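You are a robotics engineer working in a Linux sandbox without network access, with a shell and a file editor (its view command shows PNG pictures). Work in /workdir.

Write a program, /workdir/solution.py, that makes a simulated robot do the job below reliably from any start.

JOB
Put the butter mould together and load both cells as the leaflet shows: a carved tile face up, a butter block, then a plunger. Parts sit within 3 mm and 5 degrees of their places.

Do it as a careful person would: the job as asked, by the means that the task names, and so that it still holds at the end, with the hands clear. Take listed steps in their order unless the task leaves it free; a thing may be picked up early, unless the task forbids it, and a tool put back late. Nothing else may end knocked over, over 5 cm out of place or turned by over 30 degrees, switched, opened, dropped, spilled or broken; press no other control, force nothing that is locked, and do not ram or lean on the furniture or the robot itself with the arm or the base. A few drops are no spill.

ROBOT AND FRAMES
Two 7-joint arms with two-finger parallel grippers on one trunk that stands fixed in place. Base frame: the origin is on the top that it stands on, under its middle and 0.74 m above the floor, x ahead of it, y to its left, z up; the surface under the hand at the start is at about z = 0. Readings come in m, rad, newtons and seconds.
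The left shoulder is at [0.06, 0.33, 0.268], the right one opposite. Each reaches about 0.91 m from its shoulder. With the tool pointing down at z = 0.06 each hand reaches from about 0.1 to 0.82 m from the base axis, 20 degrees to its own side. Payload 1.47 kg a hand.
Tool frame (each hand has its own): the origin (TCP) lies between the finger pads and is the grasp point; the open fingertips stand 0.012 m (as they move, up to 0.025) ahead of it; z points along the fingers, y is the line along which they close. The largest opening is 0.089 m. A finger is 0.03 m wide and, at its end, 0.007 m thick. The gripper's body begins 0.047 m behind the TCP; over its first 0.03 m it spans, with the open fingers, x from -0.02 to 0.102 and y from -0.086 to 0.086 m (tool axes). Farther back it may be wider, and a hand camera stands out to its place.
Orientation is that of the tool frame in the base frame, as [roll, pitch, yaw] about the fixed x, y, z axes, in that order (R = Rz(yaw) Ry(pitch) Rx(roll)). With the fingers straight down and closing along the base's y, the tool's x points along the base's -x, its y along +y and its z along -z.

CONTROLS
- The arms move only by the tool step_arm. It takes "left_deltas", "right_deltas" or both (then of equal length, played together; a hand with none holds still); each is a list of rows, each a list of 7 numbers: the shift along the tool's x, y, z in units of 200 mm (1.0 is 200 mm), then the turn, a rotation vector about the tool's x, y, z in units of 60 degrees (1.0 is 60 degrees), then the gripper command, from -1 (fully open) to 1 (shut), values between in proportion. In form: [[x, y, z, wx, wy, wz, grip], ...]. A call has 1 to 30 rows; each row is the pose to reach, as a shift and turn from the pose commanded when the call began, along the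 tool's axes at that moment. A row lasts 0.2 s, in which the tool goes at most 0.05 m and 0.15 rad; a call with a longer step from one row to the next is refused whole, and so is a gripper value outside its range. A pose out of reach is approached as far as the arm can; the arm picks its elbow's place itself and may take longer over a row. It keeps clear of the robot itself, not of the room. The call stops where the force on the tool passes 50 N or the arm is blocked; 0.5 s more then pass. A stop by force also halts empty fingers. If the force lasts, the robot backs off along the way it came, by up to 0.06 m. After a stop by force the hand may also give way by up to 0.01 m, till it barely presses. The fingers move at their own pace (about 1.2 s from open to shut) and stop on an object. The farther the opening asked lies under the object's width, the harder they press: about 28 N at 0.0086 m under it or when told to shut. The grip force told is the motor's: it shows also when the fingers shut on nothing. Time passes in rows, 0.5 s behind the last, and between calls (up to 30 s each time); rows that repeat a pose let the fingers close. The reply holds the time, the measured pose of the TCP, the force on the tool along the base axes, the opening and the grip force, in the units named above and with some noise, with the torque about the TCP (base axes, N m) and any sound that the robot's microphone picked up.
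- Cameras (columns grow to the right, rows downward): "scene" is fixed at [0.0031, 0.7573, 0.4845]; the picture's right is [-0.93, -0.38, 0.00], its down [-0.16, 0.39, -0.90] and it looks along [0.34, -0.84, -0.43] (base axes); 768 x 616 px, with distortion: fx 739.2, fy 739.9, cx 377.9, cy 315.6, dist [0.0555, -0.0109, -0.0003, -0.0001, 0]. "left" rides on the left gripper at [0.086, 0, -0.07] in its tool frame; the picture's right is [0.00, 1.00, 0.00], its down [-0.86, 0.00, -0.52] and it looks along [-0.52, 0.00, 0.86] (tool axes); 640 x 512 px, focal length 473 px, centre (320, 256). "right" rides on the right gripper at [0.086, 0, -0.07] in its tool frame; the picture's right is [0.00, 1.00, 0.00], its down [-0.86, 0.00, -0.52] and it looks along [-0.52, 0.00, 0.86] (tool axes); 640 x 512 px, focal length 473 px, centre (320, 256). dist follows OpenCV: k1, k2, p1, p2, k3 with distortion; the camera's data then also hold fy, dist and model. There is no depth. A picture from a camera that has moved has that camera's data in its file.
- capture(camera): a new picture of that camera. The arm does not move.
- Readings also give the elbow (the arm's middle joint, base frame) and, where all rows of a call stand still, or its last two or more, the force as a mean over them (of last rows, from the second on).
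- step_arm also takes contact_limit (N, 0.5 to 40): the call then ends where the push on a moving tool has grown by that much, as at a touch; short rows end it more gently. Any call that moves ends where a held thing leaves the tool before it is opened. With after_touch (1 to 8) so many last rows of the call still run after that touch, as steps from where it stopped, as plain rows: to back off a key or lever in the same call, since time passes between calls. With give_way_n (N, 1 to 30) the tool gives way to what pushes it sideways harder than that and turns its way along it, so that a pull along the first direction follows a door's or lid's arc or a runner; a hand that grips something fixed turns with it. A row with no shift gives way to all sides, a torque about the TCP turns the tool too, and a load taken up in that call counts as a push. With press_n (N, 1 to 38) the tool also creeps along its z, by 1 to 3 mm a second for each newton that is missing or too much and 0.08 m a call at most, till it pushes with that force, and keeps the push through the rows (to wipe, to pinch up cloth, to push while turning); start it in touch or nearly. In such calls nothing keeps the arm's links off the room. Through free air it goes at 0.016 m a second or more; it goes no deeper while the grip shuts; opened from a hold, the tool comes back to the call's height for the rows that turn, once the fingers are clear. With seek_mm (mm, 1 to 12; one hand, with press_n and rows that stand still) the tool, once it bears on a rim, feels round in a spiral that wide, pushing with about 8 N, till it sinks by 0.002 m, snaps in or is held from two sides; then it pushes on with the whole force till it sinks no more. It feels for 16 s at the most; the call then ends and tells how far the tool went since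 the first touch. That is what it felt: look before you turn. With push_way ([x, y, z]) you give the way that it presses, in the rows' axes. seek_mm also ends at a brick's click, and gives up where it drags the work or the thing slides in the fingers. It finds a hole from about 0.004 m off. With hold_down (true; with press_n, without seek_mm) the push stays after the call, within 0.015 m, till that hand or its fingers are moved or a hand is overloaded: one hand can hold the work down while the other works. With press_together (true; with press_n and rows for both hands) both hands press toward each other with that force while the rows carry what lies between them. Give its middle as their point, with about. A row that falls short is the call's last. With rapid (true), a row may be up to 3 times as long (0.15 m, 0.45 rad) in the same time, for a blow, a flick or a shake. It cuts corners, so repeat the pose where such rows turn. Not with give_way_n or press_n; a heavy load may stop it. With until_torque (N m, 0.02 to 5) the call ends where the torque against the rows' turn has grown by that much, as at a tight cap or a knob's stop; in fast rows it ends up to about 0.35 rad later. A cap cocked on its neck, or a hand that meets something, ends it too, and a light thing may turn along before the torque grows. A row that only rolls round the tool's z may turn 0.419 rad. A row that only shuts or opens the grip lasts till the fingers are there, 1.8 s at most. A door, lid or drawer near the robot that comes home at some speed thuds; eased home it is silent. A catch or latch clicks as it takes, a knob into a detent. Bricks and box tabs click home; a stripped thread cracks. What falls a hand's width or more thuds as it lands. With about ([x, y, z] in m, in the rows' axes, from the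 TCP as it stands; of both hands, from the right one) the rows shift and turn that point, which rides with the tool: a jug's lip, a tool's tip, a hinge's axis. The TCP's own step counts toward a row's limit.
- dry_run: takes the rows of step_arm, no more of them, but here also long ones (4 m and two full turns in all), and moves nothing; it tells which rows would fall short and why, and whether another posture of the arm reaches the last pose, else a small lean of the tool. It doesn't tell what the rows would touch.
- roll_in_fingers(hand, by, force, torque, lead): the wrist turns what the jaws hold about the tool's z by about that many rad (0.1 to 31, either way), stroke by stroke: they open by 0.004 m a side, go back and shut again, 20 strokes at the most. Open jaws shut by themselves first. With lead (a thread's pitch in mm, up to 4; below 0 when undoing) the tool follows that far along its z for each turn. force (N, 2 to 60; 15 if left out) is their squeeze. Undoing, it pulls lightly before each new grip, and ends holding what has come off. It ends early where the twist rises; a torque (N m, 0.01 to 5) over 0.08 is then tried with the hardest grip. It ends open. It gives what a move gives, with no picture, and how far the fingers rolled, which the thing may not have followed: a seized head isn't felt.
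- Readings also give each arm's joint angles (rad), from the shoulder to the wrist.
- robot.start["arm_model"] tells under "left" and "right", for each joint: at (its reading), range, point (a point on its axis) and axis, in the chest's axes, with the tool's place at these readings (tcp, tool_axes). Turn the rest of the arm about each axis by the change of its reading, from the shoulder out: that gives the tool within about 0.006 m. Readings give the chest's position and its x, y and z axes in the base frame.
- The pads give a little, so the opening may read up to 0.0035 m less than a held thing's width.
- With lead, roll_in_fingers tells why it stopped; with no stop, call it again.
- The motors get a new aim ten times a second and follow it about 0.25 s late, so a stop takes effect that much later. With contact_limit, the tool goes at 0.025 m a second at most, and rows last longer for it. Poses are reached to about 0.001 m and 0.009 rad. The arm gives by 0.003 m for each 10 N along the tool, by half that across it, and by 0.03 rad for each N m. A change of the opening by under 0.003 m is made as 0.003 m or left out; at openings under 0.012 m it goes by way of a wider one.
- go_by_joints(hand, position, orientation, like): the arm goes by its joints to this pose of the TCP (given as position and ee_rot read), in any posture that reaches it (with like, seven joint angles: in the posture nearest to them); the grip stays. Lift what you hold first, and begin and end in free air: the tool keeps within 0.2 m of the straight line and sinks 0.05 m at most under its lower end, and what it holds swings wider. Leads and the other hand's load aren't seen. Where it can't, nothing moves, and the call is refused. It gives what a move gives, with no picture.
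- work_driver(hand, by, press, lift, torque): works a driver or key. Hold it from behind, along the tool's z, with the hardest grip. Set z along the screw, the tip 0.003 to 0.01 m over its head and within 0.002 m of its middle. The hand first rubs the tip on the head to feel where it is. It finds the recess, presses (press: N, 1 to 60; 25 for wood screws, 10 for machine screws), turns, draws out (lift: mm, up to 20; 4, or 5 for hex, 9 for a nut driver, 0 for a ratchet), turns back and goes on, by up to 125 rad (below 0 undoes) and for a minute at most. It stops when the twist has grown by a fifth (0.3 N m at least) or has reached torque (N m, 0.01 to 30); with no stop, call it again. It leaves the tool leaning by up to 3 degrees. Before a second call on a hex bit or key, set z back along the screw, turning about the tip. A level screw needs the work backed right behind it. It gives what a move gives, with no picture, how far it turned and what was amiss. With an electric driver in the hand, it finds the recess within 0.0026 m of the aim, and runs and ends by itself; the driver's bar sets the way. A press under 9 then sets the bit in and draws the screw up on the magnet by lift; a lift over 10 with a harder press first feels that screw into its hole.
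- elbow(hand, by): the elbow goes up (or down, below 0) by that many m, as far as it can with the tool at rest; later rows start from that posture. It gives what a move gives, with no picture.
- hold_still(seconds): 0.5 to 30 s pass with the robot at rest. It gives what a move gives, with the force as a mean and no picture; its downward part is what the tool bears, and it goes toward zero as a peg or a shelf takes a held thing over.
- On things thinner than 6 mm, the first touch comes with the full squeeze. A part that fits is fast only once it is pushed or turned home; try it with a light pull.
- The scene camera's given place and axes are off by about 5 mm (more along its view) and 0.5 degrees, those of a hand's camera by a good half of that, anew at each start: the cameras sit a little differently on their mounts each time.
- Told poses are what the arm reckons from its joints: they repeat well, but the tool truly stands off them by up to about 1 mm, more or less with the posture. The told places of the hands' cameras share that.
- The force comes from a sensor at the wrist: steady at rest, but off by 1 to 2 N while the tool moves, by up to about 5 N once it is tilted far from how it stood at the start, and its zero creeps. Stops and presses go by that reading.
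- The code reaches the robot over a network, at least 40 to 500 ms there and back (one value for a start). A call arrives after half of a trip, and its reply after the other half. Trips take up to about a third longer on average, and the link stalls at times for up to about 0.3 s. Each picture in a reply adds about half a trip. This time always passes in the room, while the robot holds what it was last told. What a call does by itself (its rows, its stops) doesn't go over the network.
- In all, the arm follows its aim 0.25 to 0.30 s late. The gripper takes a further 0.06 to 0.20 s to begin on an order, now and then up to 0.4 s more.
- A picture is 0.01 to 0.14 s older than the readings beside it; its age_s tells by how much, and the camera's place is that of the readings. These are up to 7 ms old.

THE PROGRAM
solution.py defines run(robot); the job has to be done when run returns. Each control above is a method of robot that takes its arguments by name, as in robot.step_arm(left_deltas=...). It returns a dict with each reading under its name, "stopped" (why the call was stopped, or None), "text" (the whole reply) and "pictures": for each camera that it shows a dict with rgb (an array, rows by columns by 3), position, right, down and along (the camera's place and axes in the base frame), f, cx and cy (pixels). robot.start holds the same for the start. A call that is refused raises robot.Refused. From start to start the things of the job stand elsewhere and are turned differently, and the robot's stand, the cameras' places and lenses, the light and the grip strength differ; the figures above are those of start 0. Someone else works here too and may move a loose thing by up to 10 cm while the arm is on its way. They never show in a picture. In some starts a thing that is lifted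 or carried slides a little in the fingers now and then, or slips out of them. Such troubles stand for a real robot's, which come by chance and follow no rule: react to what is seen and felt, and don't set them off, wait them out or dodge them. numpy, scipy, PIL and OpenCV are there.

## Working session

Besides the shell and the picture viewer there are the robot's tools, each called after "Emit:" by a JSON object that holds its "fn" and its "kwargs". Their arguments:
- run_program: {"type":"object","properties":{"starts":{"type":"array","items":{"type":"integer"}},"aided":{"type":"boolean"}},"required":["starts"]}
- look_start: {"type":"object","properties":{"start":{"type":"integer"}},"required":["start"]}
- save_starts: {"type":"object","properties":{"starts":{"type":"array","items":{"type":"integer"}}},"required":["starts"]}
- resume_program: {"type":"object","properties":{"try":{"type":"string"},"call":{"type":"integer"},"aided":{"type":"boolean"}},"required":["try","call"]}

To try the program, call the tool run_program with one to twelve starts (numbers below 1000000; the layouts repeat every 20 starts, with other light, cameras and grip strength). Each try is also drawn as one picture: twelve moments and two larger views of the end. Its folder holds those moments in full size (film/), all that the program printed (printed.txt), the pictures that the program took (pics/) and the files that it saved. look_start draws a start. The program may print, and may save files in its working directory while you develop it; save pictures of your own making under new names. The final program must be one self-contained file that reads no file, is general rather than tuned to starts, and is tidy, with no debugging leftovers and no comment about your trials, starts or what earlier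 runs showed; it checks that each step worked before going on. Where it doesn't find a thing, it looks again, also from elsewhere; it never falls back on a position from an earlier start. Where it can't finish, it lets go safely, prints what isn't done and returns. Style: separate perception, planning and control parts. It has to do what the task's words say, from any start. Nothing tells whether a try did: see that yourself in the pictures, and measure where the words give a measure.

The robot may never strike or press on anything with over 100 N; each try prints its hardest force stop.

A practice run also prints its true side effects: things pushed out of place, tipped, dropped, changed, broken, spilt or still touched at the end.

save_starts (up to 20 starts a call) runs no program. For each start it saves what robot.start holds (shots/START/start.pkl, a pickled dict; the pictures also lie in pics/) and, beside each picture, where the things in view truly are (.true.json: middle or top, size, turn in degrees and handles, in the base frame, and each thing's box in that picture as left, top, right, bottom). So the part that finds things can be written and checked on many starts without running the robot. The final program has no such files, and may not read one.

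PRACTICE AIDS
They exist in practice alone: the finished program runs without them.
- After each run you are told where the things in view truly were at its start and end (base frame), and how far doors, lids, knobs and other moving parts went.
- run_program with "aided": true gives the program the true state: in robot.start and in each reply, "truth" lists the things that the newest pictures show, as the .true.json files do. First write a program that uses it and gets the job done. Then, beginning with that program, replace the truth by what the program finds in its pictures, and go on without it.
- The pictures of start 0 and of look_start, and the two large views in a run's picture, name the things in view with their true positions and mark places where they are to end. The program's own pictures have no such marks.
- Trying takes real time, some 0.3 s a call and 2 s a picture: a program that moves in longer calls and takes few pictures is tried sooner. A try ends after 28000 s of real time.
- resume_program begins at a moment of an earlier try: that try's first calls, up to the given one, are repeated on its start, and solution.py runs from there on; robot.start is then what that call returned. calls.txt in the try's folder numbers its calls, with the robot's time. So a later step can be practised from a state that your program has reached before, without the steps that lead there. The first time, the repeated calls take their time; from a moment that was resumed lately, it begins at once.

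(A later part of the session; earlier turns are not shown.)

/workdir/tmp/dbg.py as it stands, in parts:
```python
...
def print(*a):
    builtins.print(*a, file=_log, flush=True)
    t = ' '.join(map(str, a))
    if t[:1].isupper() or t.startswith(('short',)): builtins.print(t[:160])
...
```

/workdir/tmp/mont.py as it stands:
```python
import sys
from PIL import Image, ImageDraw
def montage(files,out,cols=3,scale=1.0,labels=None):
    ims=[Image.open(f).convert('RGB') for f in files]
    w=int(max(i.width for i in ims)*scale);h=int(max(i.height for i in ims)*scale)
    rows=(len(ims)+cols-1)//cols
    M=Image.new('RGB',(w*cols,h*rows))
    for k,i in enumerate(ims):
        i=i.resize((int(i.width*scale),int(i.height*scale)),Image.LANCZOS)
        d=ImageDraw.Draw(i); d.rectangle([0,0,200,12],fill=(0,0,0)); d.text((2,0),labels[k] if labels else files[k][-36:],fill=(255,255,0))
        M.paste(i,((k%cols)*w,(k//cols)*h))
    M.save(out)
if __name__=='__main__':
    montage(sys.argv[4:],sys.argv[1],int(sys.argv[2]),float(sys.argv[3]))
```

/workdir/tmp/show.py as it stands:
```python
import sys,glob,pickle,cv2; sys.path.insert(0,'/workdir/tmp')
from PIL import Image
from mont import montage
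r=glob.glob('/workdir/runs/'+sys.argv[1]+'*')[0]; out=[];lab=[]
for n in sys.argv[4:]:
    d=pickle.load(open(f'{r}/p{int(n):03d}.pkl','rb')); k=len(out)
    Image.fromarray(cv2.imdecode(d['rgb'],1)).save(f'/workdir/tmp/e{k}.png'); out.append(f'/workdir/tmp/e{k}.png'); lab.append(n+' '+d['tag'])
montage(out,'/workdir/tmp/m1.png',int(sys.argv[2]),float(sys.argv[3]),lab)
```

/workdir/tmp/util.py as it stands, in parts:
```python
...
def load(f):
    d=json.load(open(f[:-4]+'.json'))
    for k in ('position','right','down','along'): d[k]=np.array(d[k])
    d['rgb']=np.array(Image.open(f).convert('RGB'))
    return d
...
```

```bash
cd /workdir && python3 - <<'E'
import pickle
d=pickle.load(open('shots/0/start.pkl','rb'))
for k,v in d.items():
    if k not in('pictures','text'): print(k,v)
for s in (1,5,9,13):
    e=pickle.load(open(f'shots/{s}/start.pkl','rb')); print(e['chest position'],e['chest axes'],e['arm_model']['left']['point'][:2],e['left_joint angles'])
E
cat tmp/ds.py | head -30
```

```text
stopped None
clock 0.0
left_position [0.4997, 0.0332, 0.2539]
left_ee_rot [-3.141, 0.0, 3.142]
left_contact_force [0.0, 0.0, 0.0]
left_moment [0.0, 0.0, 0.0]
left_grip_width 0.0887
left_gripper_force 0.0
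left_joint angles [0.227, 0.202, 0.405, 1.733, -0.086, 1.222, -2.489]
left_elbow [0.1591, 0.2859, 0.5449]
right_position [0.4599, -0.2857, 0.25]
right_ee_rot [-3.14, 0.0, 3.14]
right_contact_force [0.0, 0.0, 0.0]
right_moment [0.0, 0.0, 0.0]
right_grip_width 0.0887
right_gripper_force 0.0
right_joint angles [1.304, -0.511, -1.019, 2.204, -0.456, 1.255, -2.642]
right_elbow [0.0719, -0.4569, 0.537]
chest position [-0.0, 0.0001, 0.2678]
chest axes [[1.0, 0.0, 0.0], [0.0, 1.0, 0.0], [0.0, 0.0, 1.0]]
arm_model {'left': {'at': [0.22654, 0.20316, 0.40579, 1.73381, -0.08535, 1.22156, -2.48797], 'range': [[-3.05433, 3.05433], [-2.02458, 2.05949], [-3.05433, 3.05433], [-0.05236, 3.15905], [-3.05433, 3.05433], [-1.65806, 3.10669], [-3.05433, 3.05433]], 'point': [[0.06, 0.33, 0.0], [0.06, 0.33, 0.0], [0.1176, 0.3167, 0.287], [0.159, 0.2859, 0.2773], [0.4394, 0.0793, 0.2328], [0.4394, 0.0793, 0.2328], [0.4998, 0.033, 0.1358]], 'axis': [[0.0, 0.0, -1.0], [0.2246, 0.9744, 0.0], [-0.1966, 0.0453, -0.9794], [0.5831, 0.8085, -0.0796], [-0.7459, 0.5717, 0.3418], [0.6085, 0.7936, 0.0005], [-0.0007, -0.0001, 1.0]], 'slides': [False, False, False, False, False, False, False], 'tcp': [0.4999, 0.0331, -0.014], 'tool_axes': [[-1.0, 0.0005, -0.0007], [0.0005, 1.0, 0.0001], [0.0007, 0.0001, -1.0]]}, 'right': {'at': [1.30341, -0.51121, -1.01997, 2.20487, -0.45605, 1.25559, -2.6433], 'range': [[-3.05433, 3.05433], [-2.02458, 2.05949], [-3.05433, 3.05433], [-0.05236, 3.15905], [-3.05433, 3.05433], [-1.65806, 3.10669], [-3.05433, 3.05433]], 'point': [[0.06, -0.33, 0.0], [0.06, -0.33, 0.0], [0.0221, -0.4682, 0.2556], [0.0716, -0.4569, 0.269], [0.3931, -0.3214, 0.2289], [0.3931, -0.3214, 0.2289], [0.4599, -0.2854, 0.1319]], 'axis': [[0.0, 0.0, 1.0], [-0.9645, 0.2642, 0.0], [-0.1292, -0.4718, 0.8722], [-0.3085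, 0.8551, 0.4168], [0.8358, 0.4528, -0.3104], [-0.477, 0.8789, -0.0021], [0.0006, -0.002, -1.0]], 'slides': [False, False, False, False, False, False, False], 'tcp': [0.46, -0.2857, -0.0179], 'tool_axes': [[-1.0, 0.0011, -0.0006], [0.0011, 1.0, -0.002], [0.0006, -0.002, -1.0]]}}
[-0.0, -0.0002, 0.2681] [[1.0, 0.0, 0.0], [0.0, 1.0, 0.0], [0.0, 0.0, 1.0]] [[0.06, 0.33, 0.0], [0.06, 0.33, 0.0]] [0.613, -0.522, -0.307, 2.295, -0.152, 1.351, -2.766]
[-0.0, -0.0, 0.268] [[1.0, 0.0, 0.0], [0.0, 1.0, 0.0], [0.0, 0.0, 1.0]] [[0.06, 0.33, 0.0], [0.06, 0.33, 0.0]] [-1.396, -0.26, -0.024, 2.162, -0.007, 1.239, 1.724]
[0.0, -0.0, 0.268] [[1.0, 0.0, 0.0], [0.0, 1.0, 0.0], [0.0, 0.0, 1.0]] [[0.06, 0.33, 0.0], [0.06, 0.33, 0.0]] [1.292, -0.511, -0.902, 2.251, -0.415, 1.253, -2.548]
[-0.0001, 0.0001, 0.2681] [[1.0, 0.0, 0.0], [0.0, 1.0, 0.0], [0.0, 0.0, 1.0]] [[0.06, 0.33, 0.0], [0.06, 0.33, 0.0]] [0.833, -0.255, -0.159, 2.016, -0.04, 1.379, -2.454]
import glob,pickle,sys,time
exec(''.join(open(f).read() for f in sorted(glob.glob('/workdir/src/[1-4]*.py'))))
from PIL import Image
np.set_printoptions(suppress=True,linewidth=200,precision=2)
NM={'mould base':BASE,'long mould wall':WALL,'cross board':BOARD,'mould yoke':YOKE,'carved tile':TILE,'butter block':BUTTER,'butter plunger':PLUNGER}
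class Cam: pass
DBG=Cam()
def loadp(f,cams=None):
    d=pickle.load(open(f,'rb')); d['rgb']=cv2.imdecode(d['rgb'],1)
    c=Camera.__new__(Camera); c.cast=d.get("cast",np.zeros(2)); c.told_mount=d['told_mount']; c.mount=d['mount']
    if cams is not None: c=cams.setdefault(d['side'],c)
    p=Picture(d,c,d['opening']); p.d=d; return p
def truth(ps):
    T={}
    for p in ps:
        for t in p.d['truth'] or []:
            if t['name'] in NM:
                s=NM[t['name']]; T[t['name'],tuple(t['centre'])]=Thing(s,shift(t['centre'][0]*1000,t['centre'][1]*1000,t['foot_top_z'][0]*1000)@turn(z=rad(t['yaw']+(90 if s in(BOARD,YOKE) else 0))))
    return list(T.values())
def draw(p,things,s=1.0):
    im=cv2.resize(p.d['rgb'],None,fx=s,fy=s,interpolation=cv2.INTER_CUBIC)
    for t in things:
        i=p.visible_edges(t.shape,t.pose,[o for o in things if o is not t])
        if not len(i): continue
        P=apply(t.pose,t.shape.points[i]); S=t.shape.spans[i]@t.pose[:3,:3].T*.4
        for a,b in zip(p.project(P-S),p.project(P+S)): cv2.line(im,tuple((((a+.5)*s-.5)*16).astype(int)),tuple((((b+.5)*s-.5)*16).astype(int)),(0,255,255),1,cv2.LINE_AA,4)
    return im
def tw(pose):
    return (to_twist(pose) * [1, 1, 1, 57.3, 57.3, 57.3]).round(2)
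KIT=[BASE,*LEAFLET]; leaflet_steps=LEAFLET.items
```

```bash
cd /workdir && grep -v "^   \(held\|settled\|fallen?\)" runs/030_start178/log.txt | cut -c1-230 | awk '/FAKE drop yoke/{c++} c>=1' | head -70; cat runs/030_start178/printed.txt | tail -30 | cut -c1-200
```

```text
FAKE drop yoke 0.85 [275. -47. 142.] picture 49 384.8
LOST yoke [274. -46. 141.] 6.0 387.8
Trying again: the yoke slipped out of the fingers
loose [('yoke', [293, 378, 3], 0.99), ('nger', [409, -480, 3], 0.99), ('nger', [299, -490, 3], 0.98), ('lock', [399, -386, 2], 0.94), ('lock', [290, -395, 1], 0.91)]
fallen [('yoke', [293, 378, 21], 0, 0.99)]
yoke left at 401.6 picture 53 cost 0.7 lean 0 wrist 171 r 238 width 16 True
   hover [-1.74  0.55  0.09  0.    0.   -0.02] [1.0] 72
   down [-0.06 -0.24 -0.67  0.    0.   -0.  ] [1.0] 69
   shut 15.9 23.6 [ 0.3  0.  -0.4] [-0.14 -0.22 -0.92 -0.03  0.12  0.12] [-0.449, -0.475, 0.335, 3.054, 0.288, 0.555, -0.344]
   base [ 0.04  0.36 -0.43  0.01  0.01  0.09] 0.58 245
   wall [ 0.14  0.03  0.02  0.02 -0.   -0.01] 0.94 58
   wall [ 0.29 -0.15  0.01  0.23  0.    0.01] 0.6 62
   stopped: stopped in row 4 (left hand): the force on the tool changed by as much as was asked; the comman [ 270.7 -117.5  136.3] [ 0.7  0.3 -0.7] 15.9
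   down to [-0.56  0.62 17.52  0.03  0.36 -0.  ] [ 0.7  0.3 -0.7] [0.0, 0.01, 0.0]
   base [ 0.07  0.08  0.04 -0.   -0.    0.05] 0.61 244
   wall [ 0.08  0.06  0.01  0.01 -0.    0.02] 0.92 58
   wall [ 0.19 -0.25  0.02  0.34  0.    0.  ] 0.64 60
   stopped: stopped in row 5 (left hand): the force on the tool changed by as much as was asked; the comman [ 270.5 -117.2  136.3] [ 0.5  0.4 -0.5] 15.9
   down to [ 0.48  0.43 18.01 -0.09 -0.3   0.09] [ 0.5  0.4 -0.5] [-0.02, -0.02, 0.0]
   base [0.1  0.06 0.16 0.   0.   0.14] 0.59 240
   wall [ 0.16 -0.04  0.02  0.1   0.   -0.15] 0.85 58
   wall [-1.22 -0.05 -0.    0.09 -0.    0.01] 0.46 41
   stopped: stopped in row 4 (left hand): the force on the tool changed by as much as was asked; the comman [ 271.5 -118.5  135.3] [ 0.2 -0.1 -0.7] 15.9
   down to [ 0.61  0.47 17.42 -0.03 -0.02  0.02] [ 0.2 -0.1 -0.7] [-0.01, 0.01, 0.02]
   base [-0.38 -0.06  0.14 -0.    0.    0.03] 0.59 243
   wall [ 0.22 -0.06 -0.    0.15  0.   -0.18] 0.93 56
   wall [ 0.33 -0.18  0.01  0.25  0.    0.  ] 0.62 59
   stopped: stopped in row 4 (left hand): the force on the tool changed by as much as was asked; the comman [ 271.2 -117.6  135.1] [ 0.2  0.  -0.7] 15.9
   down to [ 0.51  0.38 17.14 -0.08  0.01 -0.15] [ 0.2  0.  -0.7] [-0.03, -0.01, 0.03]
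   base [ 0.35  0.52 -0.08  0.   -0.    0.29] 0.56 239
   wall [ 0.05 -0.14  0.02  0.25  0.   -0.26] 0.92 58
   wall [-1.05  0.02 -0.01 -0.03 -0.   -0.02] 0.43 40
   stopped: stopped in row 4 (left hand): the force on the tool changed by as much as was asked; the comman [ 270.1 -116.8  138.1] [ 0.2  0.1 -0.7] 15.9
   down to [ 0.02  0.79 19.91  0.38  0.25 -0.22] [ 0.2  0.1 -0.7] [0.01, -0.02, 0.01]
   base [-0.14 -0.26  0.21 -0.    0.    0.07] 0.55 241
   wall [ 0.09 -0.12  0.01  0.19  0.   -0.29] 0.86 57
   wall [ 0.61 -0.02 -0.01  0.03  0.   -0.02] 0.47 60
   stopped: stopped in row 3 (left hand): the force on the tool changed by as much as was asked; the comman [ 269.5 -117.6  141.4] [ 0.4  0.  -0.2] 15.9
   down to [-0.26  0.43 23.37  0.1  -0.35  0.14] [ 0.4  0.  -0.2] [0.02, 0.0, 0.01]
   base [-0.26  0.2   0.19  0.    0.   -0.05] 0.52 243
   wall [ 0.07 -0.17  0.02  0.25  0.   -0.29] 0.88 57
   wall [ 0.62 -0.01 -0.01  0.01  0.   -0.02] 0.43 61
   stopped: stopped in row 5 (left hand): the force on the tool changed by as much as was asked; the comman [ 271.4 -118.   134.1] [ 0.9  0.5 -0.7] 15.9
   down to [ 1.    1.35 16.54  0.1  -0.16  0.04] [ 0.9  0.5 -0.7] [0.03, -0.04, -0.02]
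   base [ 0.18  0.03 -0.2  -0.   -0.   -0.01] 0.6 238
   wall [ 0.06 -0.14  0.02  0.23  0.   -0.3 ] 0.95 58
   wall [-1.04  0.01 -0.01 -0.02 -0.   -0.02] 0.49 37
   stopped: stopped in row 5 (left hand): the force on the tool changed by as much as was asked; the comman [ 272.6 -119.2  134.1] [0.4 0.1 0. ] 15.9
   down to [ 0.68  1.13 17.38 -0.37 -0.24  0.08] [0.4 0.1 0. ] [0.07, -0.03, 0.0]
   base [-0.15 -0.1  -0.02 -0.    0.    0.01] 0.55 236
   wall [ 0.12 -0.13  0.02  0.21  0.   -0.29] 0.86 58
   wall [ 0.59 -0.03 -0.01  0.04  0.   -0.03] 0.49 57
   stopped: stopped in row 5 (left hand): the force on the tool changed by as much as was asked; the comman [ 271.5 -117.4  133.6] [ 0.6 -0.2 -0.2] 15.9
   down to [ 0.37  0.45 15.88  0.1  -0.19  0.2 ] [ 0.6 -0.2 -0.2] [-0.03, 0.04, 0.0]
   base [ 0.04  0.15 -0.05  0.   -0.    0.11] 0.5 247
find base [0.7  0.53 0.22 0.22 0.21 0.21 0.2  0.17 0.15 0.15 0.14 0.13 0.13 0.12 0.12]
   base [0.39 1.15 0.49 0.   0.01 0.05] 0.57 236
   wall [ 0.18  0.01  0.02  0.04  0.   -0.05] 0.94 59
   wall [ 0.68 -0.08 -0.    0.09  0.   -0.02] 0.23 57
   stopped: stopped in row 7 (left hand): the force on the tool changed by as much as was asked; the comman [ 267.7 -113.2  143.4] [0.6 0.7 0.1] 15.9
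   down to [ 0.62  0.4  25.27  0.04 -0.09  0.03] [0.6 0.7 0.1] [-0.01, -0.01, -0.01]
   base [ 0.01 -0.11  0.14 -0.01 -0.    0.07] 0.65 239
   wall [ 0.18  0.01  0.03  0.04  0.   -0.13] 0.92 58
   wall [ 0.74 -0.05 -0.01  0.04  0.   -0.01] 0.22 59
   stopped: stopped in row 7 (left hand): the force on the tool changed by as much as was asked; the comman [ 268.  -115.7  144.6] [ 0.6  0.5 -0.3] 15.9
   down to [ 0.63  0.52 26.45 -0.01 -0.03  0.02] [ 0.6  0.5 -0.3] [0.02, -0.03, -0.01]
Trying again: the yoke does not go in
   stopped: stopped in row 13 (left hand): the force on the tool changed by as much as was asked; the comma [286.3 377.7  53.9] [-0.1  0.3 -0.1] 15.9
find base [0.73 0.73 0.73 0.51 0.47 0.41 0.41 0.4  0.29 0.24 0.22 0.17 0.13 0.12 0.12]
yoke left at 571.9 picture 69 cost 0.8 lean 0 wrist 171 r 237 width 16 True
FAKE drop yoke 0.85 [275. -47. 142.] picture 49 384.8
LOST yoke [274. -46. 141.] 6.0 387.8
Trying again: the yoke slipped out of the fingers
Trying again: the yoke does not go in
Trying again: the yoke does not go in
Trying again: the yoke does not go in
Trying again: the yoke does not go in
Trying again: the yoke does not go in
Trying again: the yoke does not go in
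Trying again: the yoke is not where it was seen
Not done: the yoke could not be fitted. Not fitted: 1 x yoke, 2 x butter block, 2 x plunger.
pictures 182 real 3950
```

```bash
cd /workdir && python3 tmp/show.py 030_start178 3 0.8 50 51 52 56 67 68
```

```text
(no output)
```

View /workdir/tmp/m1.png

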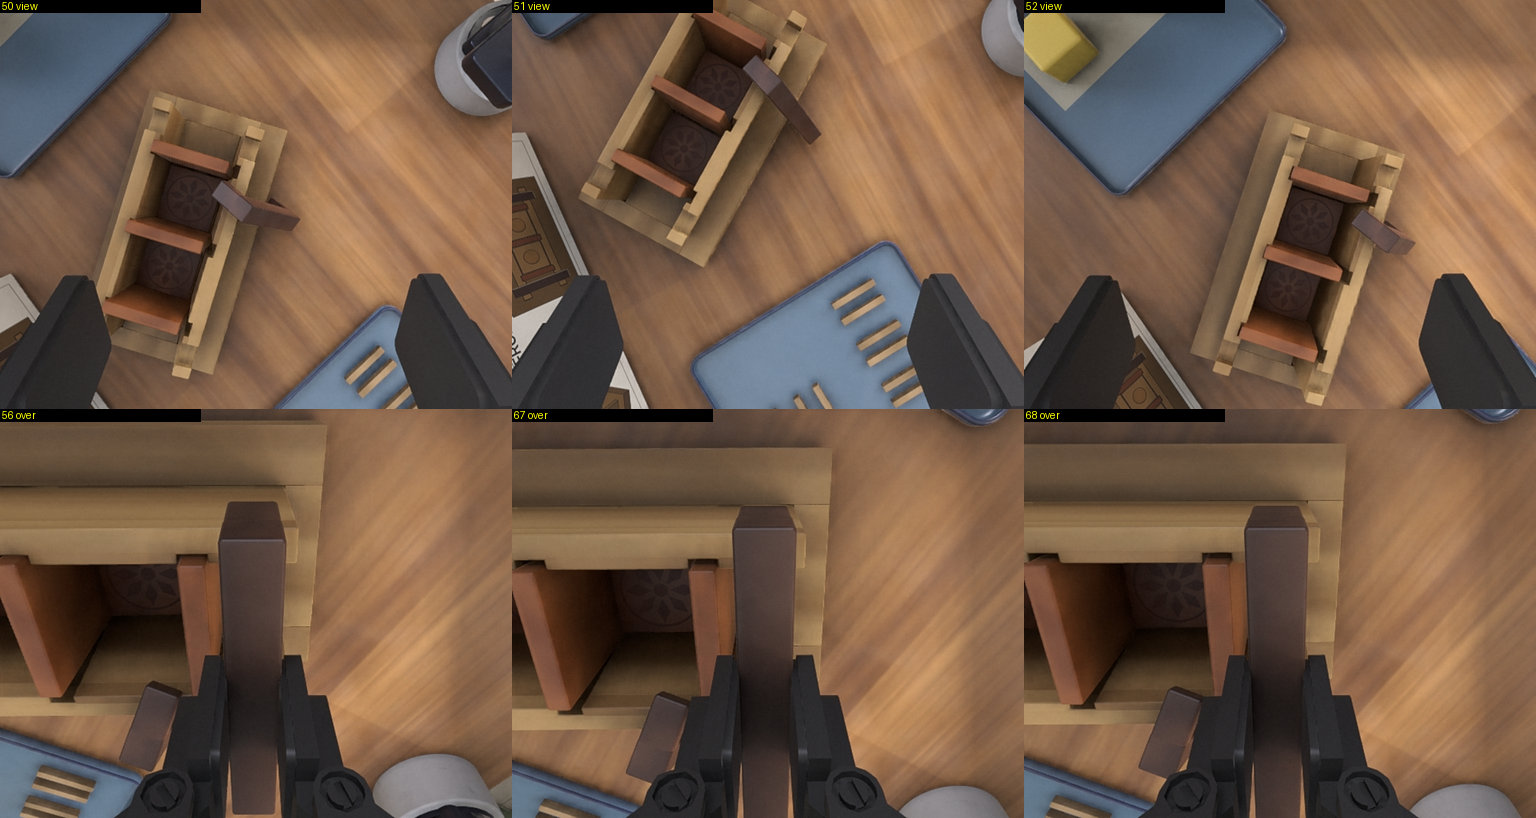

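```bash
cd /workdir && grep -v "^   \(held\|settled\|fallen?\)" runs/030_start162/log.txt | cut -c1-200 | awk '/FAKE drop long/{c++} c>=1' | grep -v "^loose" | head -40
```

```text
FAKE drop long wall 1.0 [358. -98. 150.] picture 39 264.6
LOST long wall [357. -97. 150.] 3.3 267.8
Trying again: the long wall slipped out of the fingers
fallen [('wall', [365, -72, 50], 89, 0.97)]
long wall left at 283.2 picture 43 cost 43.0 lean 1 wrist 213 r 505 width 76.00000000000001 False
   hover [ 0.08 -0.03 -0.94  0.13  0.1  -0.33] [0.96, 0.45] 95
short left [402. -86.  95.] [ 1.57 -1.06 -3.89  0.    0.   -0.  ] [0.52, 0.417, 0.401, 1.918, -0.239, 0.857, 0.737]
   stopped: stopped in row 2 (left hand): the force on the tool changed by as much as was asked; the comman [401.2 -87.   96.9] [-0.8 -0.1  3.7] 86.7
Trying again: the fingers met something beside the long wall
fallen [('wall', [363, -77, 50], 89, 0.91)]
long wall left at 341.4 picture 48 cost 45.1 lean 1 wrist 38 r 508 width 76.00000000000001 False
   hover [ 0.31 -0.16 -1.12 -0.28 -0.14  0.42] [0.99, 0.57] 136
short left [326. -67.  95.] [-0.58 -1.02 -4.41 -0.01 -0.01  0.  ] [0.553, 0.244, 0.449, 2.159, -0.178, 0.789, -2.335]
   stopped: stopped in row 2 (left hand): the force on the tool changed by as much as was asked; the comman [326.3 -65.9  96.6] [-2.2 -0.1  4. ] 86.7
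Trying again: the fingers met something beside the long wall
fallen [('wall', [363, -77, 49], 88, 0.87)]
long wall left at 396.0 picture 53 cost 46.5 lean 2 wrist 212 r 508 width 76.00000000000001 False
   hover [-0.2  -1.34 -0.61 -1.13  0.21 -0.15] [0.99, 0.58] 124
   stopped: stopped in row 2 (left hand): the force on the tool changed by as much as was asked; the comman [421.9 -99.3  97.4] [-0.9 -0.2  4. ] 86.4
Trying again: the fingers met something beside the long wall
fallen [('wall', [363, -77, 50], 89, 0.89)]
long wall left at 453.1 picture 58 cost 45.8 lean 1 wrist 38 r 507 width 76.00000000000001 False
   hover [ 0.19 -0.72 -1.24 -0.51  0.05  0.19] [0.87, 0.53] 139
   stopped: stopped in row 3 (left hand): the force on the tool changed by as much as was asked; the comman [325.9 -67.7  96.3] [-1.5 -0.5  3.9] 86.7
Trying again: the fingers met something beside the long wall
fallen [('wall', [363, -77, 50], 89, 0.88)]
long wall left at 506.6 picture 63 cost 45.7 lean 1 wrist 213 r 507 width 76.00000000000001 False
   hover [ 0.08 -0.82 -0.62 -0.32  0.15  0.06] [0.99, 0.52] 136
   stopped: stopped in row 2 (left hand): the force on the tool changed by as much as was asked; the comman [400.7 -92.   97.6] [-0.8 -0.3  3.4] 86.4
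Trying again: the fingers met something beside the long wall
short left [400. -93. 210.] [-0.83 -2.77  1.55 -0.01 -0.    0.  ] [0.335, 0.304, 0.632, 1.777, -0.213, 1.126, 0.723]
fallen [('wall', [363, -77, 50], 89, 0.9)]
long wall left at 564.7 picture 68 cost 46.4 lean 1 wrist 40 r 508 width 76.00000000000001 False
   hover [ 0.56 -0.16 -1.04 -0.9  -0.17  0.69] [1.0, 0.61] 125
   stopped: stopped in row 2 (left hand): the force on the tool changed by as much as was asked; the comman [303.3 -60.8  97.3] [-1.1 -0.2  3.4] 86.4
Trying again: the fingers met something beside the long wall
fallen [('wall', [363, -77, 51], 89, 0.81)]
long wall left at 618.2 picture 73 cost 47.4 lean 1 wrist 212 r 508 width 76.00000000000001 False
   hover [-0.15  0.4  -0.62 -0.2   0.12  0.07] [1.0, 0.58] 124
   stopped: stopped in row 2 (left hand): the force on the tool changed by as much as was asked; the comman [423.  -97.9  97. ] [-1.5  0.   3.9] 86.7
```

```bash
cd /workdir && python3 tmp/show.py 030_start162 3 0.8 40 41 44 45 49 50
```

```text
(no output)
```

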